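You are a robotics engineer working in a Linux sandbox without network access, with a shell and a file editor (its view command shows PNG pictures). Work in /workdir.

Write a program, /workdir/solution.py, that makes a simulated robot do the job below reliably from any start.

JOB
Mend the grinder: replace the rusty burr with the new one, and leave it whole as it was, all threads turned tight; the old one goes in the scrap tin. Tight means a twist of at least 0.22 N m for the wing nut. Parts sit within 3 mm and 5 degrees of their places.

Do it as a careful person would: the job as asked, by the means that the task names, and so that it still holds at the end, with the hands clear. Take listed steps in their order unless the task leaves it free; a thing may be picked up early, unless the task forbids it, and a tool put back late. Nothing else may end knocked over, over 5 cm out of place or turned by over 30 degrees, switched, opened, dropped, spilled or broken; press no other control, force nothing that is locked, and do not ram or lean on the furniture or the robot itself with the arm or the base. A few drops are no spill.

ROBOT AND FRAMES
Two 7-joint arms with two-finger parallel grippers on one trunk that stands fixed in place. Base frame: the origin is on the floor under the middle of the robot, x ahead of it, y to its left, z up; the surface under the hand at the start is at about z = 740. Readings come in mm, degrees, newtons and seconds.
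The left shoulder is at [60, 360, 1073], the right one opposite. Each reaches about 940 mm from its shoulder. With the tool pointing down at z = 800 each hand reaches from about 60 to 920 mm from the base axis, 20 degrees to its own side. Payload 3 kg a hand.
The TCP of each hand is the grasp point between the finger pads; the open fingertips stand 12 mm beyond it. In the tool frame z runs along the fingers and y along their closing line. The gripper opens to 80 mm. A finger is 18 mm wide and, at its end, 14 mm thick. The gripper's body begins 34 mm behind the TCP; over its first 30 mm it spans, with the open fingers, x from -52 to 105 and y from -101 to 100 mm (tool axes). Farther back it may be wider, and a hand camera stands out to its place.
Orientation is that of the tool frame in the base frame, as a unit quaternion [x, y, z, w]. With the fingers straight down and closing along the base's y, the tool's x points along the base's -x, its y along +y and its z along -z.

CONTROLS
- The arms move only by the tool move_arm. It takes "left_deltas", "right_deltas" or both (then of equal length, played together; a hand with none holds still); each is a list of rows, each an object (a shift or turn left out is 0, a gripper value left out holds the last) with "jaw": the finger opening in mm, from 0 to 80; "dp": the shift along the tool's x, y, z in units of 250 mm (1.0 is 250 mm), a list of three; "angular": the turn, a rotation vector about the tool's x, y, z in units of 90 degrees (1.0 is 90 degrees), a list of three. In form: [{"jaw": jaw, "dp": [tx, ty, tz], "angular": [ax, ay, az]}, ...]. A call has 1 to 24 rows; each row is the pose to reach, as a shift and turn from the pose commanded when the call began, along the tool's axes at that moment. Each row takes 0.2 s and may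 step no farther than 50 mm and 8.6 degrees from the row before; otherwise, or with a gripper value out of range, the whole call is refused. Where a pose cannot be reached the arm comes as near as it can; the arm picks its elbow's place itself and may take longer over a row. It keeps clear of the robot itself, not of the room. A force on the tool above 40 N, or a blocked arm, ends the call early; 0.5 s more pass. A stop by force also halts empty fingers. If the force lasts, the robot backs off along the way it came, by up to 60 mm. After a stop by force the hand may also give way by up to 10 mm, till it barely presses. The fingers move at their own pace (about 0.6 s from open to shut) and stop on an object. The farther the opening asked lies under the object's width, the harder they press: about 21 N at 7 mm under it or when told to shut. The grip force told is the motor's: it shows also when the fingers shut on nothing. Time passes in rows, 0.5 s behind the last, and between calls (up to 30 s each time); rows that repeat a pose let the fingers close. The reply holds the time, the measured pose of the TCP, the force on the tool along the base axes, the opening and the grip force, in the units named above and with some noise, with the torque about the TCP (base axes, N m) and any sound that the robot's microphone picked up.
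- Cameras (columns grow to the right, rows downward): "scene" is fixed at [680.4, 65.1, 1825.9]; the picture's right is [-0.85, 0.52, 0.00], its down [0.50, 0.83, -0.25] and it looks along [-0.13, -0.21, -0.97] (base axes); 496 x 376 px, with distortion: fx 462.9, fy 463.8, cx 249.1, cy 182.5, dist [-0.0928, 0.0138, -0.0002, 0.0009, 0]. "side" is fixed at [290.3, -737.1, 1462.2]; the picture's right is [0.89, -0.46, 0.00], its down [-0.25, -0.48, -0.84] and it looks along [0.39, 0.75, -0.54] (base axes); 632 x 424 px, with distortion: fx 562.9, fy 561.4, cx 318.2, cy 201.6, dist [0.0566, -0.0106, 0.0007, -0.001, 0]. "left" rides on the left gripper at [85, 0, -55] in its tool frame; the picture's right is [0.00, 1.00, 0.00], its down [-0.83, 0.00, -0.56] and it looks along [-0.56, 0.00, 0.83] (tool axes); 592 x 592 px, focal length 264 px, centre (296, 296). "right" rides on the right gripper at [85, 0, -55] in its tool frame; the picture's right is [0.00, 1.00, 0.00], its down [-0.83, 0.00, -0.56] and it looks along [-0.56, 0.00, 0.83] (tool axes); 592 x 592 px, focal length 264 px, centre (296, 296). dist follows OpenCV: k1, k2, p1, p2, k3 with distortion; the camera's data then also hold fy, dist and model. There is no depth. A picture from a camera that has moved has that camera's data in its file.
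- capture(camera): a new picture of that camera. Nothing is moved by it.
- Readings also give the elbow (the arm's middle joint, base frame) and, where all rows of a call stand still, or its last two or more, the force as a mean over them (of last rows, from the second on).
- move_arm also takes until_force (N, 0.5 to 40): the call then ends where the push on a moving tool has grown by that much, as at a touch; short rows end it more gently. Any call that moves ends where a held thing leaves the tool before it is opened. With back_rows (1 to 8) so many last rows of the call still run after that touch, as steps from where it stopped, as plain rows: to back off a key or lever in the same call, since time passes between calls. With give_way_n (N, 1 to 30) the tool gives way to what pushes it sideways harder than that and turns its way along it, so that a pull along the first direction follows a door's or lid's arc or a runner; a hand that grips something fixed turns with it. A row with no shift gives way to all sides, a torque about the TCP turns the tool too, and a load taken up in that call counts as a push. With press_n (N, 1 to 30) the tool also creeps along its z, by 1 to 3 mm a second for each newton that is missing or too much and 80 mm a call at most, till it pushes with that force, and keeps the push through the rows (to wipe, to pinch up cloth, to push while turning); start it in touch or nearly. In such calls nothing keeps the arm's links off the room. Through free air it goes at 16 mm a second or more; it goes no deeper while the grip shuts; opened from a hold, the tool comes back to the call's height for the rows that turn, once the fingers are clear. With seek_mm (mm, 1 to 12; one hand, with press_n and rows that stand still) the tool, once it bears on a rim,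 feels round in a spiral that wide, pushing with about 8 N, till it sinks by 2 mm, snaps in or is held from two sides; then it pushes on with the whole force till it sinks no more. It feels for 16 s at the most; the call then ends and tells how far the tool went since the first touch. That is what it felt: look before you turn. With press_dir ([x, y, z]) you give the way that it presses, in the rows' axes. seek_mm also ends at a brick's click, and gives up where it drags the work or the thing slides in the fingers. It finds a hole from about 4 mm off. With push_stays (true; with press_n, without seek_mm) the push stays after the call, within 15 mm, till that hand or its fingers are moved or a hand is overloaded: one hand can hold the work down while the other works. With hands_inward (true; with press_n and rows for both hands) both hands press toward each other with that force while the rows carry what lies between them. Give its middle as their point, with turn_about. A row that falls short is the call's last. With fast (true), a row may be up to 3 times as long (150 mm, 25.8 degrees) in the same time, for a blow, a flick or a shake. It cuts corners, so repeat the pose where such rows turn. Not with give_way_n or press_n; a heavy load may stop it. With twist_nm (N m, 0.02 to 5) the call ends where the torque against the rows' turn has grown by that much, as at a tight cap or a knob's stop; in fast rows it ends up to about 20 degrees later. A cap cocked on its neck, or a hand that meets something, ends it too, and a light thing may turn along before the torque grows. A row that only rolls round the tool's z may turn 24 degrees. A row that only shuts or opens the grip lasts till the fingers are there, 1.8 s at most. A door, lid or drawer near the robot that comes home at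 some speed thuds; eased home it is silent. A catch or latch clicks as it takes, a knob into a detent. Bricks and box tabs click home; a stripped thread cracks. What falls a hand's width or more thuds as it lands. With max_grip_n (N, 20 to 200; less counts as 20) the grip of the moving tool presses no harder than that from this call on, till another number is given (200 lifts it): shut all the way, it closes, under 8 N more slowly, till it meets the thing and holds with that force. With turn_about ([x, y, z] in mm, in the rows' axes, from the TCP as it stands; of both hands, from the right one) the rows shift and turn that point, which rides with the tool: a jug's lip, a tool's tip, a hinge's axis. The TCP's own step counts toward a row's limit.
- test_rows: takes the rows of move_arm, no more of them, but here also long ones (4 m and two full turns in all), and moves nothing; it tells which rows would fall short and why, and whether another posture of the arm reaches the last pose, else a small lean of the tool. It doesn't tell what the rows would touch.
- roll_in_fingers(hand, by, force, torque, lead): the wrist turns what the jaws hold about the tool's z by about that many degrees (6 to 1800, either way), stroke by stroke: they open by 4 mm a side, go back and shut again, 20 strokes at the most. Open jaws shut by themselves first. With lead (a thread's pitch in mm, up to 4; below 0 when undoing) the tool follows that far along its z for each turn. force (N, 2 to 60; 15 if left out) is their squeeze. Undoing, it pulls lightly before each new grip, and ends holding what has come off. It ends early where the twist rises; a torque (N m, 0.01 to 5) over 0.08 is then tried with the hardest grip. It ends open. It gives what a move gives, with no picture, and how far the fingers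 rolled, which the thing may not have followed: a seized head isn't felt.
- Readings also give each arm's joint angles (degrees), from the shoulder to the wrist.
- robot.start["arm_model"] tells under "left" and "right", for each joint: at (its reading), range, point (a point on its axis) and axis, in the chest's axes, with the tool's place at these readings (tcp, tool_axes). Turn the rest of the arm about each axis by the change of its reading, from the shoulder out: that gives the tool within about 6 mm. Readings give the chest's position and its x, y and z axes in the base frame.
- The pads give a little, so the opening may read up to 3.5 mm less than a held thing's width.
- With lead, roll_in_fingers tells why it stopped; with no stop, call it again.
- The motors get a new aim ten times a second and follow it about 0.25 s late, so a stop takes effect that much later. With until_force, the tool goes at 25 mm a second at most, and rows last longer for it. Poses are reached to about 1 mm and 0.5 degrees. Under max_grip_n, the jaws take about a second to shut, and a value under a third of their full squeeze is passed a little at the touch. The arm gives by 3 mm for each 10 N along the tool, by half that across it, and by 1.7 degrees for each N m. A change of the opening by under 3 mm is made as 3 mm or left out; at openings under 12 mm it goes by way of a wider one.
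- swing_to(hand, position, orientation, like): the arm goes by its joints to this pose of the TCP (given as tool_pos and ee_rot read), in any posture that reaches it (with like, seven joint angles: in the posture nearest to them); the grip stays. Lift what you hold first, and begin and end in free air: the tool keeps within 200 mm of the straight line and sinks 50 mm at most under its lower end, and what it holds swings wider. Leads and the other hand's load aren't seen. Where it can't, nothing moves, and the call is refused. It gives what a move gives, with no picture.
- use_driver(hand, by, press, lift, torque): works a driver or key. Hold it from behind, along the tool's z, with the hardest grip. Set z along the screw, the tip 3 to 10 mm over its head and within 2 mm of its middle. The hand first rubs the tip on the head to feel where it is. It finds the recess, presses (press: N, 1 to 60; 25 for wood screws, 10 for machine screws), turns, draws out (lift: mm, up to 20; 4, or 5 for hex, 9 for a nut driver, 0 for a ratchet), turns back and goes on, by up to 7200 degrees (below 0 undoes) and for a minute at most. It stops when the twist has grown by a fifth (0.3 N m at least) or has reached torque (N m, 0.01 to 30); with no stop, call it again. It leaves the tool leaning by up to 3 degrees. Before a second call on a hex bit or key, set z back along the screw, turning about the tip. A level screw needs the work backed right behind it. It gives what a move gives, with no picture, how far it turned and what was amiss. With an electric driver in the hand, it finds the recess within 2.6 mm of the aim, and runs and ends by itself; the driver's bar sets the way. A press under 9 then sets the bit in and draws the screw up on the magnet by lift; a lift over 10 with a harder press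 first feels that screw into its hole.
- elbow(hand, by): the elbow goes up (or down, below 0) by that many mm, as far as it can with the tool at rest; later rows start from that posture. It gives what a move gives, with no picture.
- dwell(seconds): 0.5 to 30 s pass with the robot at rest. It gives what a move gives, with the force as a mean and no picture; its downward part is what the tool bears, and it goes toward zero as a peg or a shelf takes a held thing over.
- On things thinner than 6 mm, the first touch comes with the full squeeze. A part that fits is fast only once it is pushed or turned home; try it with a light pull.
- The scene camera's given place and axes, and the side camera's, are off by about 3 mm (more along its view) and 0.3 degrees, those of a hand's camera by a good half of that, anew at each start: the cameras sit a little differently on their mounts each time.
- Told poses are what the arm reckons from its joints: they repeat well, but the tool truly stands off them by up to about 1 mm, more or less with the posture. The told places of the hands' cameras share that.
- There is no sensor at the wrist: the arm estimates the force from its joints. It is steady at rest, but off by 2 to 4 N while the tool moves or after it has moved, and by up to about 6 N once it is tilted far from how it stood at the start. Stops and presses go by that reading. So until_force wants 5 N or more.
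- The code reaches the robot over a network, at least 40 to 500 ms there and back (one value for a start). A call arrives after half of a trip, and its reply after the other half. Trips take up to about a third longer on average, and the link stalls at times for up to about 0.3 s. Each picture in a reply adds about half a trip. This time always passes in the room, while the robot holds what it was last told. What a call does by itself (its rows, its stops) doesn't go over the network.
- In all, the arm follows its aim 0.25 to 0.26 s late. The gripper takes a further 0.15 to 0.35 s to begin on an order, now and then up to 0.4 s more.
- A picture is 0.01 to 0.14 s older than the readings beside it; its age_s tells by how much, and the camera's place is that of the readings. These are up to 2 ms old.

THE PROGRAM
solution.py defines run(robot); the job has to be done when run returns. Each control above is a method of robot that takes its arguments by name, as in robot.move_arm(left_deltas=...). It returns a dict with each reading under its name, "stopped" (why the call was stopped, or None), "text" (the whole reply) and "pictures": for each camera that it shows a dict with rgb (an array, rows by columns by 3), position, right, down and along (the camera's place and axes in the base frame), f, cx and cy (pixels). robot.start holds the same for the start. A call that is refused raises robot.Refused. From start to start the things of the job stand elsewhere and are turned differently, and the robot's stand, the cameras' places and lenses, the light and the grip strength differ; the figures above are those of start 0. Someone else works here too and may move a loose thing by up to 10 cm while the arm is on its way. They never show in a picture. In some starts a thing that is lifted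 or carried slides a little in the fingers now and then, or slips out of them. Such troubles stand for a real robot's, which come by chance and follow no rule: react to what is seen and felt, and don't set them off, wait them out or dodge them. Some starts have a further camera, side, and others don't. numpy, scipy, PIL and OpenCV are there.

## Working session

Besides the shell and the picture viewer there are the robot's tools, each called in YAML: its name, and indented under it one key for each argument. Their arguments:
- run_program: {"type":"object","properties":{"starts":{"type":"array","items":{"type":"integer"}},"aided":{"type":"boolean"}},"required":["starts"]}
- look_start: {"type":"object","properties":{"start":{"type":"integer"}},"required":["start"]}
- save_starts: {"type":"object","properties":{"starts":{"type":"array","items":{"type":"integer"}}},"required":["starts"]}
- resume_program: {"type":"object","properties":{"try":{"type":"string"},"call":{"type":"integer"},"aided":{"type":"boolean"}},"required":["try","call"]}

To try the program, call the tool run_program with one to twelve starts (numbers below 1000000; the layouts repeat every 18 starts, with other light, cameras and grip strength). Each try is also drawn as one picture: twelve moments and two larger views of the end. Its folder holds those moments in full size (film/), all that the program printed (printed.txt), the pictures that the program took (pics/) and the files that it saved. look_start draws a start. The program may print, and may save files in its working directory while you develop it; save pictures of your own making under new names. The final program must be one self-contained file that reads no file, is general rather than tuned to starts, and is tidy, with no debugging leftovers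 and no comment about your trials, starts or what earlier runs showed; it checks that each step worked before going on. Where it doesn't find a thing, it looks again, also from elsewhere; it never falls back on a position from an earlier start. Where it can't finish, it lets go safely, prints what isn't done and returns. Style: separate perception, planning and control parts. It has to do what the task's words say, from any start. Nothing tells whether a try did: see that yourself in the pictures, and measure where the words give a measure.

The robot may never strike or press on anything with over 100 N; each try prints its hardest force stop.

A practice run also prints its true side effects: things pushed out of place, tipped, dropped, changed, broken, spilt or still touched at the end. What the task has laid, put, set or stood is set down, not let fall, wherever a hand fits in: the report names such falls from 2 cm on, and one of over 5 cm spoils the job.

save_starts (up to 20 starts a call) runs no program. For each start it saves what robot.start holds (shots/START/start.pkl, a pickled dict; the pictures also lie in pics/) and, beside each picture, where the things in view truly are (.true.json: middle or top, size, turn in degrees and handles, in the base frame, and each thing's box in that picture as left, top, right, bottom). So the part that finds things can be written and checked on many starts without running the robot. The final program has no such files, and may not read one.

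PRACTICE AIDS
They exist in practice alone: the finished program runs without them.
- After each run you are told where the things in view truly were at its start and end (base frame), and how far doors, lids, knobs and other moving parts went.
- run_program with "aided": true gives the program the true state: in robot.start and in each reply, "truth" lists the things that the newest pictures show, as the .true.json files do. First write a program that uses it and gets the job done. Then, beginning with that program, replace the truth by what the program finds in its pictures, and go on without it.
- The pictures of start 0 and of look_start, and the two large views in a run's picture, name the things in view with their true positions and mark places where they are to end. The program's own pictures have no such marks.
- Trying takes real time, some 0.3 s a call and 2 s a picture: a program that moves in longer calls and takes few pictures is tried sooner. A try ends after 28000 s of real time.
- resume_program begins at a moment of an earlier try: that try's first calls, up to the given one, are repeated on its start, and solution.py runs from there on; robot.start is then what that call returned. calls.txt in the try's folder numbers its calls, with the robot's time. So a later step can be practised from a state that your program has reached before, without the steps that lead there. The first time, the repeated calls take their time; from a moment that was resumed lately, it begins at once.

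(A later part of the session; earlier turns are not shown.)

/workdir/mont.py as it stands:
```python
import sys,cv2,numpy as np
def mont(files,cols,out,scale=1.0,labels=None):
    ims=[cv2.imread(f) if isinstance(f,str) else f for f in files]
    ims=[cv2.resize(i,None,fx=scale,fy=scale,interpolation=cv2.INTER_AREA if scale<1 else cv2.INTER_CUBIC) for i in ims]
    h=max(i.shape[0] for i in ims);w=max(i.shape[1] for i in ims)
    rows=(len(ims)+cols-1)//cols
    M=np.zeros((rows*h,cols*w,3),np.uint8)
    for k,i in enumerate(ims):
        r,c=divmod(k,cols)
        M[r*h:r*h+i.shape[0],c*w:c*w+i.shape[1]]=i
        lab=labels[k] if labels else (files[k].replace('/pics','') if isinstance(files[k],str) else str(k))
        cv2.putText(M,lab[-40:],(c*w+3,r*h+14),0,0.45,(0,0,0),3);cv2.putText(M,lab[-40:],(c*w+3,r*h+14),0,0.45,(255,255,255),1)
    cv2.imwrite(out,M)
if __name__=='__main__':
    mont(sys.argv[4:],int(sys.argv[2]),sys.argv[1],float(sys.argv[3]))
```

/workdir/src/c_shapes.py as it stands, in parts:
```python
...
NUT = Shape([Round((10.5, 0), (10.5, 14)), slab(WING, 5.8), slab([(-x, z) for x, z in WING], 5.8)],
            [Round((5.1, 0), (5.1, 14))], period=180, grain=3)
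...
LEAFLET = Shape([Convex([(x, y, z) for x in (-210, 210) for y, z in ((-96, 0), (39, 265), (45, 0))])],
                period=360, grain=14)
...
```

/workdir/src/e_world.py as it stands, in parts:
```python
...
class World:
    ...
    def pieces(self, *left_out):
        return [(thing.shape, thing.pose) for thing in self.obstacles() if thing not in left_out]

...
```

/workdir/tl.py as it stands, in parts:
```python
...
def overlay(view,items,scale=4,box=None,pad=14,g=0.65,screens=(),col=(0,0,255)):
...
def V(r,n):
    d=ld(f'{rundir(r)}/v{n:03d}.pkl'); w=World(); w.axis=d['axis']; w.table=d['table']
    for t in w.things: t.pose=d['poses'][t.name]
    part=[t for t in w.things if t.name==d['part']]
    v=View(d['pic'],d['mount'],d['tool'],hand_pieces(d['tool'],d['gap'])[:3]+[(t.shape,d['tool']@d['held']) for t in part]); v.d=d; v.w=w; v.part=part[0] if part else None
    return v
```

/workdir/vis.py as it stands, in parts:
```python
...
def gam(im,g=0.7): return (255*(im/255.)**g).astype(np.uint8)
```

```bash
cd /workdir; cat dev/trace.py; cat lg.sh; cat ed.py; cat sv.py; cat tl.py; cat t2.py; ls runs runs/016*; ls data | head -50
```

```text
# ---------------- development tracing (not part of the final program) ----------------
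import pickle as _pk, sys as _sys, time as _time, traceback as _tb
np.set_printoptions(suppress=True, precision=1, linewidth=250)
_L = dict(n=0, calls=0, t=0, truth={}, f=None, job=None)
def _log(*a):
    if _L['f'] is None: _L['f'] = open('log.txt', 'w')
    print('c%d %.0fs' % (_L['calls'], _L['t']), *a, file=_L['f'], flush=True)
def _stack():
    f, out = _sys._getframe(2), []
    while f:
        if isinstance(f.f_locals.get('self'), Job) and f.f_code.co_name not in ('run', 'persist') and not f.f_code.co_name.startswith('_'): out.append(f.f_code.co_name)
        f = f.f_back
    return '.'.join(out[::-1][-3:])
class _Robot:
    def __init__(s, r): s.r, s.start, s.Refused = r, r.start, r.Refused
    def __getattr__(s, name):
        def call(**k):
            rep = getattr(s.r, name)(**k); _L['calls'] += 1; _L['t'] = rep.get('time', _L['t']); _L['rep'] = rep
            if name == 'move_arm' and rep['stopped'] and 'as was asked' not in rep['stopped']: _log('  STOP', _stack(), rep.get('right_tool_pos'), rep['stopped'][:150], [l for l in rep['text'].split('\n') if 'sound' in l or 'thud' in l])
            if name == 'capture':
                _L['truth'] = {t['name']: t for t in rep.get('truth') or []}
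            return rep
        return call
_NAMES = {'rusty burr': 'rusty burr', 'new burr': 'burr', 'runner': 'grinder runner', 'bell': 'grinder bell', 'crank': 'grinder crank', 'bush': 'brass bush', 'wing nut': 'wing nut'}
def _err(thing, pose):
    t = _L['truth'].get(_NAMES.get(thing.name))
    if not t or pose is None: return ''
    return 'err %s tyaw %.0f ttilt %s' % (carry(pose, thing.shape.middle) - t['centre'], t['yaw'], t['tilt'])
def _p(T): return 'None' if T is None else '%s y%.1f t%.1f' % (T[:3, 3], yaw_of(T), tilt_of(T))
def _wrap(owner, name, after):
    f = getattr(owner, name) if owner else globals()[name]
    def g(*a, **k):
        r = f(*a, **k); after(r, *a, **k); return r
    setattr(owner, name, g) if owner else globals().__setitem__(name, g)
def _a_play(r, h, poses, jaw=None, **k):
    rep = _L['rep']; j = h.arm.solve(h.tool)
    extra = [l for l in rep['text'].split('\n') if not l.startswith(('time', 'left', 'right', 'chest', 'stops so far')) and l != rep['stopped']]
    _log(' ', _stack(), h.side[0], h.tool[:3, 3], 'y%.0f l%.0f' % (h.arm.yaw(h.tool), 180 - tilt_of(h.tool)), 'e', (h.tool - poses[-1])[:3, 3], 'gap', h.gap, 'F', np.array(rep[h.side + '_ft_force']), 'Tz', h.twist,
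         '' if j is not None and np.abs(j - h.joints).max() < 65 else 'J %s own %s' % (h.joints.round(), None if j is None else j.round()), k or '', (rep['stopped'] or '').replace('the force on the tool changed by as much as was asked','FORCE').replace('(right hand): ','')[11:100], str(extra)[:200] if extra else '')
_wrap(Hand, 'play', _a_play)
def _a_look(v, h):
    _L['n'] += 1; v.n = _L['n']; w = _L['job'].world
    pic = dict(v.picture); pic['png'] = cv2.imencode('.png', pic.pop('rgb'))[1]
    _pk.dump(dict(pic=pic, tag=_stack(), tool=h.tool, gap=h.gap, mount=v.mount, part=h.part and h.part.name, held=h.held, truth=list(_L['truth'].values()), axis=w.axis, table=w.table,
                  poses={t.name: t.pose for t in w.things}), open('v%03d.pkl' % v.n, 'wb'))
    _log('  LOOK', v.n)
_wrap(Hand, 'look', _a_look)
_wrap(None, 'refine', lambda r, *a, **k: _L.setdefault('sup', []).append(round(float(r[1]), 2)))
_wrap(World, 'follow', lambda r, w, t, v: _log('  FOLLOW', t.name, r, _L['sup'][-1], _p(t.pose), _err(t, t.pose)))
_wrap(World, 'spot', lambda r, w, t, *a, **k: _log('  SPOT', t.name, _L['sup'][-3:], _p(r), _err(t, r)))
_wrap(World, 'sight_spindle', lambda r, w, v: _log('  SPINDLE', _L['sup'][-1], (w.spindle.pose - w.axis)[:3, 3].round(2).tolist()))
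_wrap(World, 'measure_grinder', lambda r, w, v: _log('  AXIS', _p(w.axis), _err(w.nut, w.nut.pose)))
def _a_hold(r, j, v):
    h = j.hand; d = h.held @ h.grip.tool
    _log('  HELD', h.part.name, _L['sup'][-2:], d[:3, 3], rotation_vector(d), _err(h.part, h.tool @ h.held))
_wrap(Job, 'check_hold', _a_hold)
_persist = Job.persist
def _my_persist(j, name, step):
    def traced():
        _log('STEP', name)
        try: return step()
        except (Retry, Failed) as e:
            _log('TROUBLE', e)
            if 'not to be found' in str(e): raise Failed('dev stop')
            raise
    return _persist(j, name, traced)
Job.persist = _my_persist
def run(robot):
    _L['job'] = job = Job(_Robot(robot)); t0 = _time.process_time()
    try: job.run()
    except Exception: _log(_tb.format_exc()); print(_tb.format_exc()[-400:])
    _log('END cpu %.0f' % (_time.process_time() - t0))
# lg.sh run [from call] [to call]: summary lines only, or all lines in a range
f=$(ls -d /workdir/runs/*$1 | tail -1)/log.txt
if [ -z "$2" ]; then grep -E "STOP|FOLLOW|HELD|SPINDLE|TROUBLE|SPOT|AXIS|Error|File|END|LOOK" $f | awk '/LOOK/{l=$4;next}{print "L" l,$0}' | sed 's/  */ /g' | cut -c1-150; else awk -v a=$2 -v b=$3 '{c=substr($1,2)+0} c>=a&&c<=b' $f | sed 's/  */ /g' | cut -c1-200; fi
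import glob
def sub(old,new,count=1):
    hits=[f for f in sorted(glob.glob('/workdir/src/*.py')) if old in open(f).read()]
    assert len(hits)==1,(len(hits),old[:80])
    s=open(hits[0]).read(); assert count!=1 or s.count(old)==1,('many',old[:80])
    open(hits[0],'w').write(s.replace(old,new))
def span(a,b,new):
    hits=[f for f in sorted(glob.glob('/workdir/src/*.py')) if a in open(f).read()]
    assert len(hits)==1,(len(hits),a)
    s=open(hits[0]).read(); i=s.index(a); j=s.index(b,i+1) if b else len(s)
    open(hits[0],'w').write(s[:i]+new+s[j:])
# sv.py run n n n ... [-o overlay] [-s scale] [-f full]
from tl import *
a=sys.argv[2:]; ov='-o' in a; full='-f' in a; sc=float(a[a.index('-s')+1]) if '-s' in a else 0.9
ns=[]
for x in a:
    if x.startswith('-'): break
    ns+=range(int(x.split('-')[0]),int(x.split('-')[-1])+1)
ims=[];lab=[]
for n in ns:
    v=V(sys.argv[1],n); box=(0,0,592,592) if full else (116,130,476,500)
    items=v.w.pieces()+v.screens[3:] if ov else [(BUSH,shift(z=-5000))]
    v.screens=v.screens[:3]
    ims.append(overlay(v,items,sc,box=box,g=0.8)); lab.append(f"{n} {v.d['tag']}")
mont(ims,min(len(ims),int(1500/ims[0].shape[1])),'v/a.png',1,lab)
import sys,glob,pickle,cv2,numpy as np
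np.set_printoptions(suppress=True,precision=2,linewidth=200)
from mont import mont
from vis import gam
for f in sorted(glob.glob('/workdir/src/[a-h]_*.py')): exec(compile(open(f).read(),f,'exec'))
def ld(f):
    d=pickle.load(open(f,'rb')); d['pic']['rgb']=cv2.imdecode(d['pic']['png'],1); return d
def dat(s,n): return ld(glob.glob(f'/workdir/data/{s}/d{n:02d}_*.pkl')[0])
def toolpose(d):
    T=np.eye(4); T[:3,:3]=Rotation.from_quat(d['q']).as_matrix(); T[:3,3]=d['p']; return T
def campose(p):
    T=np.eye(4); T[:3,:3]=Rotation.from_matrix(np.c_[p['right'],p['down'],p['along']]).as_matrix(); T[:3,3]=p['position']; return T
def tru(d,name):
    for t in d['truth'] or []:
        if (t['name']==name or name!='burr' and name in t['name']) and 'centre' in t: return t
def overlay(view,items,scale=4,box=None,pad=14,g=0.65,screens=(),col=(0,0,255)):
    allp=[]
    for i,(sh,po) in enumerate(items):
        p,_=view.outline(sh,po,[x for j,x in enumerate(items) if j!=i]+list(screens),pixels_apart=2.5)
        allp.append(view.project(carry(po,p)))
    P=np.vstack(allp); H,W=view.image.shape[:2]
    if len(P)==0: P=np.array([[W/2,H/2]])
    if box is None:
        lo=np.maximum(P.min(0)-pad,0).astype(int); hi=np.minimum(P.max(0)+pad,[W,H]).astype(int)
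    else: lo,hi=np.array(box[:2]),np.array(box[2:])
    if scale>30: scale=scale/max(hi-lo)
    im=cv2.resize(gam(view.image[lo[1]:hi[1],lo[0]:hi[0],::-1],g),None,fx=scale,fy=scale,interpolation=cv2.INTER_CUBIC)
    for x,y in (P-lo+0.5)*scale-0.5: cv2.circle(im,(int(round(x*8)),int(round(y*8))),8,col,-1,cv2.LINE_AA,3)
    return im[::-1,::-1].copy()
c_,s_=0.8262,0.5635
NOM=np.eye(4);NOM[:3,:3]=Rotation.from_matrix(np.c_[[0,1,0],[-c_,0,-s_],[-s_,0,c_]]).as_matrix();NOM[:3,3]=85,0,-55
_off={}
def toolat(s,d):
    if s not in _off:
        ds=[dat(s,n) for n in range(4,19)]
        E=[(campose(x['pic']),toolpose(x)@NOM) for x in ds]
        _off[s]=np.median([a[:3,3]-b[:3,3] for a,b in E],0),np.median([rotation_vector(a@inverse(b)) for a,b in E],0)
    C=campose(d['pic']); C=placed(turn(*-_off[s][1])@C,C[:3,3]-_off[s][0])
    return C@inverse(NOM)
def mkview(s,n,mount=NOM):
    d=dat(s,n);p=d['pic'];T=toolat(s,d)
    v=View(p,mount,T); v.d=d; return v
def piece_shifts(shape,obs,reach=2.0):
    """obs: (view,pose,screens). Per edge piece: how it should move."""
    for si,solid in enumerate(shape.solids+shape.hollows):
        if isinstance(solid,Round):
            pieces=[(f'rim r{r} z{z}',*solid.circle(r,z,0.7),'rim') for r,z in zip(solid.radii,solid.heights)] if not solid.smooth else []
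        else: pieces=[(f'{a} {b}',*[(along_line(a,b,0.7)),np.tile(unit(b-a),(len(along_line(a,b,0.7)),1))],'line') for a,b in solid.creases]
        for name,P,D,kind in pieces:
            if kind=='rim': B=[unit((P-solid.centre)*[1,1,0]),np.tile([0,0,1.],(len(P),1))]
            else: B=[np.tile(e,(len(P),1)) for e in np.eye(3)]
            A=[];y=[];W=[]
            for v,po,scr in obs:
                ok=v.shows(carry(po,P),[(shape,po),*scr])
                if ok.sum()<2: continue
                px,nn=v.normals(carry(po,P[ok]),D[ok]@po[:3,:3].T)
                o,w=v.steps(px,nn,reach); l=w*np.exp(-0.5*(o/1.5)**2); k=l.argmax(1); i=np.arange(len(k))
                A.append(np.transpose([((v.project(carry(po,P[ok]+0.1*b[ok]))-px)*nn).sum(1)*10 for b in B])); y.append(o[i,k]); W.append(w[i,k])
            if not A: continue
            A=np.vstack(A);y=np.concatenate(y);W0=np.concatenate(W);W=W0
            for it in range(5):
                H=A.T@(A*W[:,None])+np.eye(A.shape[1])*0.02*W.sum(); x=np.linalg.solve(H,A.T@(W*y)); r=y-A@x; W=W0/(1+(r/0.5)**2)
            print(f'  {si} {name:55s} n={len(y):4d} w={W0.mean():.2f} move',x,'rms %.2f'%np.sqrt((W*r*r).sum()/W.sum()))
def rview(d,mount):
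    p=d['pic'];T=toolpose(d); v=View(p,mount,T,hand_pieces(T,d['gap'])[:3]); v.d=d; return v
def err(mount): return np.r_[mount[:3,3],rotation_vector(mount@inverse(CAMERA_MOUNT))]
def world(s):
    W=pickle.load(open(f'/workdir/data/{s+18}/world.pkl','rb')); w=World(); w.bare=W['bare']; w.table=740
    for t in w.things:
        t.pose=W['poses'][t.name].copy(); t.pose[2,3]+=740-W['table']
    w.axis=w.spindle.pose
    return w
def why(w,arm,tool,gap,near=()):
    out=[]; hp=hand_pieces(tool,gap); j=arm.solve(tool)
    if j is None: out.append('noIK')
    for th in w.obstacles():
        pts=carry(th.pose,th.shape.skin)
        for nm,(sh,po) in zip(('f1','f2','palm','wrist'),hp):
            for m in (-1,1,3,6,10):
                if sh.touches(carry(inverse(po),pts),m) and not (th in near and m>1): out.append(f'{nm}-{th.name}<{m}'); break
        if j is not None:
            d=cdist(arm.links(j),pts).min()-arm.LINK
            if d<10: out.append(f'link-{th.name} {d:.0f}')
    return out
def rundir(r): return r if '/' in r else sorted(glob.glob(f'/workdir/runs/*{r}'))[-1]
def V(r,n):
    d=ld(f'{rundir(r)}/v{n:03d}.pkl'); w=World(); w.axis=d['axis']; w.table=d['table']
    for t in w.things: t.pose=d['poses'][t.name]
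    part=[t for t in w.things if t.name==d['part']]
    v=View(d['pic'],d['mount'],d['tool'],hand_pieces(d['tool'],d['gap'])[:3]+[(t.shape,d['tool']@d['held']) for t in part]); v.d=d; v.w=w; v.part=part[0] if part else None
    return v
from tl import *
import time
import tl
_r=refine
def rf(*a,**k):
    p,s=_r(*a,**k); LOG.append(round(float(s),2)); return p,s
tl.refine=rf
ims=[];W={}
for s in map(int,sys.argv[1:]):
    LOG=[]
    ds=[dat(s,n) for n in (1,2,3)]; t=time.time()
    m=calibrate(ds[0]['pic'],ds[0]['gap']); vs=[rview(d,m) for d in ds]
    w=World(); miss=w.survey(vs)
    def T(n): return ([x for x in [tru(d,n) for d in ds+[dat(s,4)]] if x]+[dict(centre=[0,0,0],yaw=0)])[0]
    print(s,[x.name for x in miss],'%.1fs'%(time.time()-t),end=' ')
    if not miss: print('G',w.nut.middle-T('nut')['centre'],'%.1f %.1f'%(yaw_of(w.base.pose),yaw_of(w.crank.pose)),'B',w.new_burr.middle-T('burr')['centre'],'T',w.tin.middle-T('tin')['centre'],'%.1f'%wrap(yaw_of(w.tin.pose)-T('tin')['yaw'],180),'L',w.leaflet.pose[:2,3],'%.0f'%yaw_of(w.leaflet.pose),end='')
    print(LOG,flush=True)
    ims.append(overlay(vs[2],w.pieces(),1.3,box=(200,200,592,520)))
    pickle.dump(dict(poses={t.name:t.pose for t in w.things},bare=w.bare,table=w.table),open(f'data/{s}/world.pkl','wb'))
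mont(ims,3,'v/a.png')
runs:
002_start0
003_start0
004_start0
005_start0
006_start0
007_start0
008_start0
009_start0
009_start1
009_start2
010_start0
010_start2
011_start0
011_start1
011_start2
012_start18
012_start19
012_start20
012_start21
012_start22
012_start23
012_start24
012_start25
012_start26
012_start27
012_start28
012_start29
013_start30
013_start31
013_start32
013_start33
013_start34
013_start35
014_start0
015_start0
015_start1
016_start2
016_start3
016_start4
016_start5
016_start6
016_start7
016_start8
016_start9

runs/016_start2:
calls.txt
film
film.png
log.txt
pics
printed.txt
solution.py
v001.pkl
v002.pkl
v003.pkl
v004.pkl
v005.pkl
v006.pkl
v007.pkl
v008.pkl
v009.pkl
v010.pkl

runs/016_start3:
calls.txt
film
film.png
log.txt
pics
printed.txt
solution.py
v001.pkl
v002.pkl
v003.pkl
v004.pkl
v005.pkl
v006.pkl
v007.pkl
v008.pkl
v009.pkl
v010.pkl
v011.pkl
v012.pkl
v013.pkl
v014.pkl
v015.pkl
v016.pkl
v017.pkl
v018.pkl
v019.pkl
v020.pkl
v021.pkl
v022.pkl
v023.pkl
v024.pkl
v025.pkl

runs/016_start4:
calls.txt
film
film.png
log.txt
pics
printed.txt
solution.py
v001.pkl
v002.pkl
v003.pkl
v004.pkl
v005.pkl
v006.pkl
v007.pkl
v008.pkl
v009.pkl
v010.pkl
v011.pkl
v012.pkl
v013.pkl
v014.pkl
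v015.pkl
v016.pkl
v017.pkl
v018.pkl
v019.pkl
v020.pkl
v021.pkl
v022.pkl
v023.pkl
v024.pkl
v025.pkl
v026.pkl
v027.pkl
v028.pkl
v029.pkl
v030.pkl
v031.pkl
v032.pkl
v033.pkl
v034.pkl
v035.pkl
v036.pkl
v037.pkl
v038.pkl
v039.pkl
v040.pkl
v041.pkl
v042.pkl
v043.pkl
v044.pkl
v045.pkl
v046.pkl
v047.pkl
v048.pkl
v049.pkl
v050.pkl
v051.pkl
v052.pkl
v053.pkl
v054.pkl
v055.pkl
v056.pkl
v057.pkl
v058.pkl
v059.pkl
v060.pkl
v061.pkl
v062.pkl
v063.pkl
v064.pkl
v065.pkl
v066.pkl
v067.pkl
v068.pkl
v069.pkl
v070.pkl
v071.pkl
v072.pkl
v073.pkl
v074.pkl
v075.pkl
v076.pkl
v077.pkl
v078.pkl
v079.pkl
v080.pkl
v081.pkl
v082.pkl
v083.pkl
v084.pkl
v085.pkl
v086.pkl
v087.pkl
v088.pkl
v089.pkl
v090.pkl
v091.pkl
v092.pkl
v093.pkl
v094.pkl

runs/016_start5:
calls.txt
film
film.png
log.txt
pics
printed.txt
solution.py
v001.pkl
v002.pkl
v003.pkl
v004.pkl
v005.pkl
v006.pkl
v007.pkl
v008.pkl
v009.pkl
v010.pkl
v011.pkl
v012.pkl
v013.pkl
v014.pkl
v015.pkl
v016.pkl
v017.pkl
v018.pkl
v019.pkl
v020.pkl
v021.pkl
v022.pkl
v023.pkl
v024.pkl
v025.pkl
v026.pkl
v027.pkl
v028.pkl
v029.pkl
v030.pkl
v031.pkl
v032.pkl
v033.pkl
v034.pkl
v035.pkl
v036.pkl
v037.pkl
v038.pkl
v039.pkl
v040.pkl
v041.pkl
v042.pkl
v043.pkl
v044.pkl
v045.pkl
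v046.pkl
v047.pkl
v048.pkl
v049.pkl
v050.pkl
v051.pkl
v052.pkl
v053.pkl
v054.pkl
v055.pkl
v056.pkl
v057.pkl
v058.pkl
v059.pkl
v060.pkl
v061.pkl
v062.pkl
v063.pkl
v064.pkl
v065.pkl
v066.pkl
v067.pkl
v068.pkl
v069.pkl
v070.pkl
v071.pkl
v072.pkl
v073.pkl
v074.pkl
v075.pkl
v076.pkl
v077.pkl
v078.pkl
v079.pkl
v080.pkl
v081.pkl
v082.pkl
v083.pkl
v084.pkl
v085.pkl

runs/016_start6:
calls.txt
film
film.png
log.txt
pics
printed.txt
solution.py
v001.pkl
v002.pkl
v003.pkl
v004.pkl
v005.pkl
v006.pkl
v007.pkl
v008.pkl
v009.pkl
v010.pkl
v011.pkl
v012.pkl
v013.pkl
v014.pkl
v015.pkl
v016.pkl
v017.pkl
v018.pkl
v019.pkl
v020.pkl
v021.pkl

runs/016_start7:
calls.txt
film
film.png
log.txt
pics
printed.txt
solution.py
v001.pkl
v002.pkl
v003.pkl
v004.pkl
v005.pkl
v006.pkl
v007.pkl
v008.pkl
v009.pkl
v010.pkl
v011.pkl
v012.pkl
v013.pkl
v014.pkl
v015.pkl
v016.pkl
v017.pkl
v018.pkl
v019.pkl
v020.pkl
v021.pkl
v022.pkl
v023.pkl
v024.pkl
v025.pkl
v026.pkl
v027.pkl
v028.pkl
v029.pkl
v030.pkl
v031.pkl
v032.pkl
v033.pkl
v034.pkl
v035.pkl
v036.pkl
v037.pkl
v038.pkl
v039.pkl
v040.pkl
v041.pkl
v042.pkl
v043.pkl
v044.pkl
v045.pkl
v046.pkl
v047.pkl
v048.pkl
v049.pkl
v050.pkl
v051.pkl
v052.pkl
v053.pkl
v054.pkl
v055.pkl
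v056.pkl
v057.pkl
v058.pkl
v059.pkl
v060.pkl
v061.pkl
v062.pkl
v063.pkl
v064.pkl
v065.pkl
v066.pkl
v067.pkl
v068.pkl
v069.pkl
v070.pkl
v071.pkl
v072.pkl
v073.pkl
v074.pkl
v075.pkl
v076.pkl
v077.pkl
v078.pkl
v079.pkl
v080.pkl
v081.pkl
v082.pkl
v083.pkl
v084.pkl
v085.pkl
v086.pkl
v087.pkl
v088.pkl
v089.pkl
v090.pkl
v091.pkl
v092.pkl
v093.pkl
v094.pkl
v095.pkl
v096.pkl
v097.pkl
v098.pkl

runs/016_start8:
calls.txt
film
film.png
log.txt
pics
printed.txt
solution.py
v001.pkl
v002.pkl
v003.pkl
v004.pkl
v005.pkl
v006.pkl
v007.pkl
v008.pkl
v009.pkl
v010.pkl
v011.pkl
v012.pkl
v013.pkl
v014.pkl
v015.pkl
v016.pkl
v017.pkl
v018.pkl
v019.pkl
v020.pkl

runs/016_start9:
calls.txt
film
film.png
log.txt
pics
printed.txt
solution.py
v001.pkl
v002.pkl
v003.pkl
v004.pkl
v005.pkl
v006.pkl
v007.pkl
v008.pkl
v009.pkl
v010.pkl
v011.pkl
v012.pkl
v013.pkl
v014.pkl
v015.pkl
v016.pkl
v017.pkl
v018.pkl
v019.pkl
v020.pkl
v021.pkl
v022.pkl
v023.pkl
v024.pkl
v025.pkl
v026.pkl
v027.pkl
v028.pkl
v029.pkl
v030.pkl
v031.pkl
v032.pkl
v033.pkl
v034.pkl
v035.pkl
v036.pkl
v037.pkl
v038.pkl
v039.pkl
v040.pkl
v041.pkl
v042.pkl
v043.pkl
v044.pkl
v045.pkl
v046.pkl
v047.pkl
v048.pkl
v049.pkl
v050.pkl
v051.pkl
v052.pkl
v053.pkl
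v054.pkl
v055.pkl
v056.pkl
v057.pkl
v058.pkl
v059.pkl
v060.pkl
v061.pkl
v062.pkl
v063.pkl
v064.pkl
v065.pkl
v066.pkl
v067.pkl
v068.pkl
v069.pkl
v070.pkl
v071.pkl
v072.pkl
v073.pkl
v074.pkl
v075.pkl
v076.pkl
v077.pkl
v078.pkl
v079.pkl
v080.pkl
v081.pkl
v082.pkl
v083.pkl
v084.pkl
v085.pkl
v086.pkl
v087.pkl
v088.pkl
v089.pkl
v090.pkl
v091.pkl
v092.pkl
v093.pkl
v094.pkl
v095.pkl
v096.pkl
v097.pkl
v098.pkl
v099.pkl
v100.pkl
v101.pkl
v102.pkl
v103.pkl
0
1
18
19
2
20
21
22
23
24
25
26
27
28
29
30
31
32
33
34
35
```

```bash
cd /workdir; for s in 2 3 4 5 6 7 8 9; do echo "== $s"; grep -E "TROUBLE|STOP|END" runs/016_start$s/log.txt | cut -c1-170 | head -14; done; df -h . | tail -1
```

```text
== 2
c67 181s   STOP park.lay.travel [655.9, -111.3, 967.0] stopped in row 7 (right hand): the held thing left the tool; the commanded pose is now the measured one ['heard: th
c67 181s TROUBLE the wing nut slipped out of the fingers
c74 201s TROUBLE no hand can get at the wing nut
c75 208s END cpu 38
== 3
c197 487s TROUBLE the hand was held up on its way
c198 489s TROUBLE the hand was held up on its way
c199 491s TROUBLE the hand was held up on its way
c200 493s TROUBLE the hand was held up on its way
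c201 495s TROUBLE the hand was held up on its way
c202 498s TROUBLE the hand was held up on its way
c203 499s END cpu 58
== 4
c134 319s   STOP park.lay.travel [552.6, -140.4, 957.3] stopped in row 13 (right hand): the held thing left the tool; the commanded pose is now the measured one ['heard: 
c134 319s TROUBLE the bell slipped out of the fingers
c288 634s TROUBLE the runner had been moved
c302 660s TROUBLE the fingers did not get a proper hold
c314 678s TROUBLE the fingers did not get a proper hold
c405 853s TROUBLE the crank is not down on its seat
c433 901s TROUBLE the crank is not down on its seat
c461 949s TROUBLE the crank is not down on its seat
c489 996s TROUBLE the crank is not down on its seat
c513 1037s TROUBLE the crank did not stay where it was put
c546 1106s TROUBLE the crank is not down on its seat
c547 1113s END cpu 122
== 5
c369 763s TROUBLE the crank is not down on its seat
c392 802s TROUBLE the crank is not down on its seat
c416 841s TROUBLE the crank is not down on its seat
c450 894s TROUBLE the crank is not down on its seat
c482 944s TROUBLE the crank is not down on its seat
c514 993s TROUBLE the crank is not down on its seat
c515 998s END cpu 109
== 6
c14 41s TROUBLE the wing nut is not to be seen
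c23 69s TROUBLE the wing nut is not to be seen
c32 98s TROUBLE the wing nut is not to be seen
c41 127s TROUBLE the wing nut is not to be seen
c50 156s TROUBLE the wing nut is not to be seen
c59 184s TROUBLE the wing nut is not to be seen
c60 198s END cpu 68
== 7
c68 174s   STOP park.lay.travel [634.9, -389.2, 988.0] stopped in row 20 (right hand): the held thing left the tool; the commanded pose is now the measured one ['heard: t
c68 174s TROUBLE the wing nut slipped out of the fingers
c237 504s TROUBLE the new burr had been moved
c370 758s TROUBLE the crank is not down on its seat
c424 850s TROUBLE the bush is not down on its seat
c447 883s TROUBLE the bush is not down on its seat
c472 919s TROUBLE the bush is not down on its seat
c495 952s TROUBLE the bush is not down on its seat
c518 985s TROUBLE the bush is not down on its seat
c544 1023s TROUBLE the bush is not down on its seat
c545 1027s END cpu 104
== 8
c114 264s   STOP park.lay.travel [408.8, 239.5, 864.1] stopped in row 12 (right hand): the held thing left the tool; the commanded pose is now the measured one ['heard: t
c114 264s TROUBLE the crank slipped out of the fingers
c129 307s TROUBLE the crank is not to be found
c130 311s END cpu 47
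== 9
c366 749s TROUBLE the crank is not down on its seat
c387 787s TROUBLE the crank is not down on its seat
c414 831s TROUBLE the crank is not down on its seat
c469 928s TROUBLE the bush is not down on its seat
c491 960s TROUBLE the bush is not down on its seat
c514 995s TROUBLE the bush is not down on its seat
c535 1026s TROUBLE the bush is not down on its seat
c558 1060s TROUBLE the bush is not down on its seat
c582 1094s TROUBLE the bush is not down on its seat
c583 1098s END cpu 101
/dev/vda        252G  2.4G   79G   3% /
```

```bash
cd /workdir; cat runs/016_start4/printed.txt | cut -c1-400 | tail -40; head -5 runs/016_start4/calls.txt | cut -c1-200
```

```text
take off the bell: the bell slipped out of the fingers
fit the runner: the runner had been moved
fit the runner: the fingers did not get a proper hold
fit the runner: the fingers did not get a proper hold
fit the crank: the crank is not down on its seat
fit the crank: the crank is not down on its seat
fit the crank: the crank is not down on its seat
fit the crank: the crank is not down on its seat
fit the crank: the crank did not stay where it was put
fit the crank: the crank is not down on its seat
Stopped: could not fit the crank. Not done: fit the crank; fit the bush; start the wing nut; tighten the wing nut.
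1 3.2 s move_arm
2 4.6 s move_arm
3 4.8 s capture
4 7.7 s move_arm
5 7.9 s capture
```

```bash
cd /workdir; for x in "016_start2 60 67" "016_start7 62 68" "016_start8 108 114" "016_start4 128 134" "016_start3 186 203"; do echo "== $x"; sh lg.sh $x; done
```

```text
== 016_start2 60 67
c60 165s take.unscrew.nut_is_free r [ 670.1 -139. 943.7] y221 l0 e [0.2 0.1 0.5] gap 45.0 F [ 1.2 3.1 -0.6] Tz -0.06 
c61 168s fetch.take.unscrew r [ 670.3 -139.9 943.3] y41 l0 e [ 0.4 -0.8 0.1] gap 57.9 F [1.2 0.1 0.8] Tz -0.04 
c62 171s take.unscrew.shut r [ 669.7 -139.4 943.3] y41 l0 e [-0.2 -0.3 0.1] gap 45.0 F [1.9 0.2 0.1] Tz -0.1 
c63 174s fetch.take.unscrew r [ 669.8 -139.6 944.2] y221 l0 e [-0.1 -0.5 0.2] gap 45.0 F [ 0.7 -0.8 0.6] Tz 0.01 
c64 175s take.unscrew.nut_is_free r [ 669.7 -139.5 947.7] y221 l0 e [-0.2 -0.4 0.7] gap 45.0 F [ 1.3 -0.9 0.2] Tz -0.05 {'until_force': 20} 
c65 178s park.fetch.take r [ 669.5 -139.7 955.1] y221 l0 e [-0.4 -0.6 -0.1] gap 45.0 F [ 0.2 -0.3 -0.2] Tz -0.19 {'until_force': 14} 
c66 179s park.lay.travel r [ 669.6 -139.3 967.2] y221 l0 e [-0.3 -0.2 0.2] gap 45.0 F [0.1 0.4 0.7] Tz -0.12 
c67 181s STOP park.lay.travel [655.9, -111.3, 967.0] stopped in row 7 (right hand): the held thing left the tool; the commanded pose is now the measured one ['heard: thud']
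c67 181s TROUBLE the wing nut slipped out of the fingers
c67 181s STEP take off the wing nut
== 016_start7 62 68
c62 157s take.unscrew.shut r [ 720.5 -189.5 943.7] y36 l0 e [0.2 0.3 0.2] gap 45.2 F [ 0. -0.5 1.3] Tz -0.07 
c63 159s fetch.take.unscrew r [ 720. -190.1 944.1] y216 l0 e [-0.3 -0.3 -0.1] gap 45.2 F [-0.9 -0.7 -0.5] Tz 0.07 
c64 161s take.unscrew.nut_is_free r [ 719.9 -189.9 947.4] y216 l0 e [-0.4 -0.1 0.2] gap 45.2 F [ 0.2 -1.3 -0.3] Tz -0.1 {'until_force': 20} 
c65 163s park.fetch.take r [ 720.1 -190.1 957. ] y216 l0 e [-0.2 -0.3 0.3] gap 45.2 F [ 0.1 -0.3 -0.8] Tz -0.02 {'until_force': 14} 
c66 165s park.lay.travel r [ 720. -189.7 988.4] y216 l0 e [-0.3 0.1 0.4] gap 45.2 F [ 0.5 -0.4 -0.1] Tz 0.02 
c68 174s STOP park.lay.travel [634.9, -389.2, 988.0] stopped in row 20 (right hand): the held thing left the tool; the commanded pose is now the measured one ['heard: thud']
c68 174s TROUBLE the wing nut slipped out of the fingers
c68 174s STEP take off the wing nut
== 016_start8 108 114
c108 242s park.fetch.take r [719. 8.4 906. ] y-90 l1 e [-0.3 -0.8 0.5] gap 28.3 F [ 2.2 -1.9 1.1] Tz -0.01 
c109 245s park.fetch.take r [719.1 8.8 947.1] y-90 l1 e [-0.2 -0.4 -0.1] gap 28.3 F [ 0.9 -1.1 -2.9] Tz -0.01 {'until_force': 14} 
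c110 246s park.lay.travel r [718.8 8.9 959. ] y-90 l1 e [-0.5 -0.3 0.4] gap 28.3 F [ 0.7 -1.6 -1.6] Tz 0.08 
c114 264s STOP park.lay.travel [408.8, 239.5, 864.1] stopped in row 12 (right hand): the held thing left the tool; the commanded pose is now the measured one ['heard: thud']
c114 264s TROUBLE the crank slipped out of the fingers
c114 264s STEP take off the crank
== 016_start4 128 134
c128 303s park.fetch.take r [719.2 -90.5 873.3] y103 l45 e [ 2.6 -1.1 0.5] gap 75.4 F [2.2 1.5 1.1] Tz 0.26 
c129 305s fetch.take.shut r [719.2 -90.5 873.4] y103 l45 e [ 2.6 -1.1 0.6] gap 52.9 F [1.8 1.8 0.8] Tz 0.24 J [-34. 74. 66. 88. -22. 51. -82.] own [ 2. 46. 15. 87. 43. 57. -117.] 
c130 306s park.fetch.take r [721.2 -91.1 873.5] y102 l45 e [ 1.8 -0.6 0.1] gap 52.9 F [-0.5 5.2 1.3] Tz 0.17 
c132 313s park.fetch.take r [ 722.7 -91.9 1007.4] y102 l45 e [ 3.3 -1.4 -0.3] gap 52.9 F [-1.4 2.4 -3.4] Tz 0.16 {'until_force': 14} 
c133 316s park.lay.travel r [ 722.1 -91.7 1019.2] y102 l45 e [ 2.7 -1.2 0.4] gap 52.9 F [-0.9 0.8 -1.9] Tz 0.01 
c134 319s STOP park.lay.travel [552.6, -140.4, 957.3] stopped in row 13 (right hand): the held thing left the tool; the commanded pose is now the measured one ['heard: thud']
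c134 319s TROUBLE the bell slipped out of the fingers
c134 319s STEP take off the bell
== 016_start3 186 203
c186 464s scrap.fetch.lay r [ 493.7 -103.6 845.8] y138 l56 e [-1.7 -0. 1.5] gap 52.1 F [-3. -1.6 0.4] Tz -0.14 
c187 466s scrap.fetch.lay r [ 493.1 -104.4 844.8] y138 l56 e [-1.7 -0.5 0.9] gap 52.1 F [-2. -0.1 0.1] Tz 0.08 
c188 468s scrap.fetch.lay r [ 492.6 -103.9 837.6] y138 l56 e [-2.2 -0. 7.7] gap 52.1 F [-2.7 -0.7 3.7] Tz -0.07 {'until_force': 6.0} row 8 FORCE; the commanded pose now lies on the row's line, as far 
c189 470s fetch.lay.release r [ 492.6 -103.9 837.6] y138 l56 e [0. 0. 0.] gap 70.1 F [-3.1 -0.8 3.5] Tz -0.09 
c190 473s fetch.lay.release r [ 492.6 -104.1 872.5] y138 l56 e [ 0. -0.2 -0.1] gap 70.1 F [-2.3 -0.7 -0.9] Tz -0.3 {'until_force': 15} 
c191 473s LOOK 24
c191 473s FOLLOW rusty burr True 0.77 [ 489.9 -101.1 822.1] y138.3 t0.0 err [-0.1 -0.1 0.6] tyaw -57 ttilt 0
c192 476s take.approach.travel r [ 492.8 -103.9 899.1] y138 l56 e [0.2 0. 0.1] gap 70.1 F [-1.6 -0.6 1.6] Tz -0.11 
c195 484s take.approach.travel r [ 490.1 -103.5 901.4] y-15 l21 e [ 0.2 -2.4 -3.7] gap 70.1 F [-0.3 -0.9 0.4] Tz 0.07 J [ 56. 26. -18. 111. 163. -33. -112.] own None 
c196 484s LOOK 25
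c196 484s FOLLOW rusty burr True 0.85 [ 490.1 -100.8 821.9] y138.3 t0.0 err [0.1 0.2 0.4] tyaw -57 ttilt 0
c197 487s fetch.take.approach r [ 503.7 -107. 863.2] y-15 l21 e [13.6 -6.2 -1.7] gap 70.1 F [ 0.8 -2.1 0.4] Tz 0.03 J [ 50. 30. -11. 110. 158. -30. -106.] own None 
c197 487s TROUBLE the hand was held up on its way
c197 487s STEP put the rusty burr in the tin
c198 489s take.approach.travel r [ 501. -107.5 866.1] y-23 l19 e [ 10.9 -6.7 -38.8] gap 70.1 F [ 0.8 -1. 0.2] Tz -0.14 J [ 51. 32. -14. 107. 164. -33. -105.] own None 
c198 489s TROUBLE the hand was held up on its way
c198 489s STEP put the rusty burr in the tin
c199 491s take.approach.travel r [ 500.4 -108.4 864.7] y-24 l19 e [ 10.3 -7.6 -40.2] gap 70.1 F [ 0.3 -1.3 0.8] Tz -0.04 J [ 51. 32. -15. 107. 164. -33. -103.] own None 
c199 491s TROUBLE the hand was held up on its way
c199 491s STEP put the rusty burr in the tin
c200 493s take.approach.travel r [ 499.3 -109. 865. ] y-25 l19 e [ 9.2 -8.2 -39.9] gap 70.1 F [ 0.1 -1.1 1.5] Tz -0.06 J [ 52. 32. -15. 108. 164. -32. -102.] own None 
c200 493s TROUBLE the hand was held up on its way
c200 493s STEP put the rusty burr in the tin
c201 495s take.approach.travel r [ 498.8 -108.7 865.1] y-26 l19 e [ 8.7 -7.9 -39.8] gap 70.1 F [ 0.3 -0.3 -0.1] Tz -0.03 J [ 52. 31. -15. 108. 165. -32. -101.] own None 
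c201 495s TROUBLE the hand was held up on its way
c201 495s STEP put the rusty burr in the tin
c202 498s take.approach.travel r [ 498.2 -110.4 864.7] y-28 l19 e [ 8.1 -9.6 -40.2] gap 70.1 F [ 0. -0.8 0.3] Tz -0.15 J [ 52. 32. -15. 108. 165. -33. -100.] own None 
c202 498s TROUBLE the hand was held up on its way
c203 499s withdraw.rest.travel r [ 488.6 -201.3 915.5] y-22 l15 e [ 28.6 338.5 -197.5] gap 80.0 F [ 0.3 -1. 0.1] Tz -0.08 J [ 31. 17. -4. 120. 165. -32. -119.] own None 
c203 499s Traceback (most recent call last):
c203 499s END cpu 58
```

```bash
cd /workdir; for r in 015_start0 015_start1; do echo == $r; ls runs/$r/log.txt; grep -E "TROUBLE|STOP" runs/$r/log.txt | cut -c1-330 | head -3; done; grep STOP runs/016_start[2478]/log.txt | cut -c150-420; sh lg.sh 016_start4 286 316
```

```text
== 015_start0
runs/015_start0/log.txt
c71 181s TROUBLE the wing nut slipped out of the fingers
c74 185s TROUBLE no hand can get at the wing nut
== 015_start1
runs/015_start1/log.txt
c297 667s TROUBLE the bell slipped out of the fingers
c312 698s TROUBLE the bell is not to be found
c326 727s TROUBLE the bell is not to be found
nded pose is now the measured one ['heard: thud']
manded pose is now the measured one ['heard: thud']
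anded pose is now the measured one ['heard: thud']
anded pose is now the measured one ['heard: thud']
c286 630s LOOK 43
c286 630s FOLLOW runner False 0.09 [410.8 240. 739.4] y90.3 t0.0 err [33.8 90. -0.6] tyaw -88 ttilt 0
c287 634s approach.find.travel r [320.9 241.4 979. ] y-0 l0 e [ 0.1 1.4 -1.7] gap 80.0 F [ 1.2 0. -0.6] Tz -0.09 
c288 634s LOOK 44
c288 634s FOLLOW runner False 0.09 [410.8 240. 739.4] y90.3 t0.0 err [33.8 90. -0.6] tyaw -88 ttilt 0
c288 634s SPOT runner [0.69, 0.2, 0.17] [377.4 150.2 740.2] y3.2 t0.0 err [0.4 0.2 0.2] tyaw -88 ttilt 0
c288 634s TROUBLE the runner had been moved
c288 634s STEP fit the runner
c289 640s take.approach.travel r [377.5 151. 896.9] y93 l0 e [ 0.1 0.8 -1.3] gap 34.5 F [0.8 0.7 0.7] Tz 0.14 
c290 640s LOOK 45
c290 640s FOLLOW runner True 0.73 [377.2 150.3 739.3] y2.1 t0.0 err [ 0.2 0.3 -0.7] tyaw -88 ttilt 0
c291 642s fetch.take.approach r [377.5 151. 855.9] y92 l0 e [ 0.3 0.7 -1.4] gap 34.5 F [ 0.2 2.3 -0.8] Tz 0.07 
c292 642s LOOK 46
c292 642s FOLLOW runner True 0.69 [377.2 150.4 738.9] y2.3 t0.0 err [ 0.2 0.4 -1.1] tyaw -88 ttilt 0
c293 644s fit.fetch.take r [377.6 151.3 841.8] y92 l0 e [ 0.4 0.9 -1.1] gap 34.5 F [ 1. -0.4 1.6] Tz 0.0 
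c294 646s fit.fetch.take r [376.9 150.6 842.7] y92 l0 e [ 0. 1.2 -1.3] gap 34.5 F [ 1.3 -0.5 1.1] Tz -0.02 
c295 649s fit.fetch.take r [376.7 150.7 827.3] y92 l0 e [-0.2 1.3 -0.9] gap 34.5 F [2.2 0.5 0.5] Tz 0.09 {'until_force': 8} 
c296 650s fit.fetch.take r [377.4 151.3 826.2] y92 l0 e [ 0.2 0.9 -0.7] gap 34.5 F [1.3 0.1 0.6] Tz 0.13 
c297 652s fit.fetch.take r [377.4 151.3 826.2] y92 l0 e [ 0.3 1.9 -1.4] gap 34.5 F [1.4 0.1 0.5] Tz 0.13 
c298 653s fit.fetch.take r [377.4 149.8 827.4] y92 l0 e [ 0.5 1.3 -0.9] gap 34.5 F [ 1.5 1.3 -0.6] Tz -0.1 
c299 654s fit.fetch.take r [377.1 150.2 826.9] y92 l0 e [ 0.4 1.1 -0.9] gap 34.5 F [ 1.5 0.5 -1.4] Tz 0.13 
c300 656s fetch.take.shut r [376.9 150.1 826.6] y92 l0 e [ 0.2 1. -1.2] gap 24.4 F [ 0.8 0.6 -1. ] Tz 0.06 
c301 657s fetch.take.shut r [376.9 150.1 826.7] y92 l0 e [ 0.2 1. -1.1] gap 35.4 F [ 1.5 0.6 -1.1] Tz 0.07 
c302 660s fetch.take.shut r [376.9 150.1 856.3] y92 l0 e [ 0.2 1. -1.5] gap 35.4 F [ 1.6 0.2 -0.2] Tz -0.08 {'until_force': 15} 
c302 660s TROUBLE the fingers did not get a proper hold
c302 660s STEP fit the runner
c303 661s take.approach.travel r [377.5 152.1 896.1] y92 l0 e [ 0.3 1.7 -0.8] gap 35.4 F [-1.4 1.2 -0.3] Tz 0.01 
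c304 661s LOOK 47
c304 661s FOLLOW runner True 0.72 [376.9 150.7 738.8] y2.1 t0.0 err [-0.1 0.7 -1.2] tyaw -88 ttilt 0
c305 663s fetch.take.approach r [377.2 151.9 855.5] y92 l0 e [ 0.3 1.2 -1.3] gap 35.4 F [-0.5 -0.3 2. ] Tz 0.17 
c306 663s LOOK 48
c306 663s FOLLOW runner True 0.7 [376.8 150.7 738.9] y2.1 t0.0 err [-0.2 0.7 -1.1] tyaw -88 ttilt 0
c307 666s fit.fetch.take r [377.1 151.7 841.7] y92 l0 e [ 0.3 1. -1.2] gap 35.4 F [-0.3 0.7 0. ] Tz 0.06 
c308 667s fit.fetch.take r [376.5 150.9 842.8] y92 l0 e [ 0.1 1.3 -1.2] gap 35.4 F [0.1 1.5 0.6] Tz 0.06 
c309 670s fit.fetch.take r [376.9 150.8 826.8] y92 l0 e [ 0.5 1.2 -1.3] gap 35.4 F [0. 1.2 0.9] Tz 0.05 {'until_force': 8} 
c310 672s fit.fetch.take r [376.7 152.4 825.9] y92 l0 e [-0.1 1.7 -1. ] gap 35.4 F [0.5 0.8 1.4] Tz -0.02 
c311 673s fit.fetch.take r [376.9 150.9 826.7] y92 l0 e [ 0.1 2. -1.1] gap 35.4 F [1.2 1.5 0. ] Tz 0.01 
c312 675s fetch.take.shut r [377. 150.5 826.5] y92 l0 e [ 0.2 1.6 -1.3] gap 24.4 F [0.3 1.1 0.2] Tz 0.08 
c313 676s fetch.take.shut r [377. 150.5 826.5] y92 l0 e [ 0.2 1.6 -1.3] gap 35.4 F [0.7 1.1 0.2] Tz 0.09 
c314 678s fetch.take.shut r [376.8 150.7 856.3] y92 l0 e [-0. 1.8 -1.5] gap 35.4 F [ 0.1 1.3 -2.2] Tz -0.05 {'until_force': 15} 
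c314 678s TROUBLE the fingers did not get a proper hold
c314 678s STEP fit the runner
c315 680s take.approach.travel r [376.9 151.7 896.5] y92 l0 e [ 0.1 1. -0.4] gap 35.4 F [-0.1 0.5 -0.4] Tz 0.04 
c316 680s LOOK 49
c316 680s FOLLOW runner True 0.72 [376.8 150.4 739. ] y2.2 t0.0 err [-0.2 0.4 -1. ] tyaw -88 ttilt 0
```

```bash
cd /workdir; sh lg.sh 016_start6 | head -14; grep -h "FOLLOW wing" runs/016_start*/log.txt | awk '{print $7}' | tr '\n' ' '; python3 - <<'E'
from tl import *
ims=[]
for n in (4,5,6):
    v=V('016_start6',n); w=V('016_start6',7).w
    ims.append(overlay(v,[(NUT,w.nut.pose)],330,pad=40,screens=w.pieces(w.nut)))
    ims.append(overlay(v,[(NUT,w.nut.pose)],330,pad=40,screens=[(LEAFLET,w.nut.pose)][:0],col=(0,0,255))[:0] if 0 else cv2.resize(gam(v.image[150:450,146:446,::-1],0.7),(330,330))[::-1,::-1].copy())
mont(ims,6,'v/a.png')
E
```

```text
L3 c7 11s SPOT grinder [0.32, 0.5, 0.5] [ 669.1 -189. 741.4] y-90.4 t0.1 
L3 c7 11s FOLLOW crank True 0.63 [ 668.6 -189. 894. ] y-90.0 t0.0 err [-1.4 1.2 2.5] tyaw -90 ttilt 1
L3 c7 11s AXIS [ 668.8 -188.9 741.7] y-90.0 t0.0 err [-1.2 1.1 1.6] tyaw -90 ttilt 0
L3 c7 11s SPOT scrap tin [0.63, 0.39, 0.34] [777.4 109.2 741.1] y90.9 t0.0 
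L3 c7 11s SPOT new burr [0.68, 0.25, 0.2] [ 530.8 -213.8 741.6] y0.0 t0.0 err [-1.2 1.2 2.1] tyaw 25 ttilt 0
L6 c14 41s FOLLOW crank False 0.38 [ 669.3 -188.8 891.1] y-89.8 t0.0 err [-0.6 1.4 -0.4] tyaw -90 ttilt 1
L6 c14 41s AXIS [ 669.3 -188.8 739.1] y-89.8 t0.0 err [-0.7 1.2 -1. ] tyaw -90 ttilt 0
L6 c14 41s FOLLOW wing nut False 0.32 [ 669.3 -188.8 912.1] y-89.8 t0.0 err [-0.7 1.2 -1. ] tyaw -90 ttilt 0
L6 c14 41s TROUBLE the wing nut is not to be seen
L9 c23 69s FOLLOW crank False 0.39 [ 669.4 -189. 890.9] y-89.8 t0.0 err [-0.5 1.3 -0.6] tyaw -90 ttilt 1
L9 c23 69s AXIS [ 669.4 -189. 738.9] y-89.8 t0.0 err [-0.6 1. -1.2] tyaw -90 ttilt 0
L9 c23 69s FOLLOW wing nut False 0.31 [ 669.4 -189. 911.9] y-89.8 t0.0 err [-0.6 1. -1.2] tyaw -90 ttilt 0
L9 c23 69s TROUBLE the wing nut is not to be seen
L12 c32 98s FOLLOW crank False 0.39 [ 668.9 -189.1 891. ] y-89.8 t0.0 err [-0.9 1.2 -0.5] tyaw -90 ttilt 1
0.73 0.73 0.35 0.26 0.3 0.73 0.72 0.66 0.69 0.69 0.59 0.68 0.69 0.6 0.32 0.31 0.3 0.34 0.3 0.28 0.73 0.78 0.27 0.72 0.69 0.66 0.68 0.7 0.6 0.65 0.75 0.6 
```

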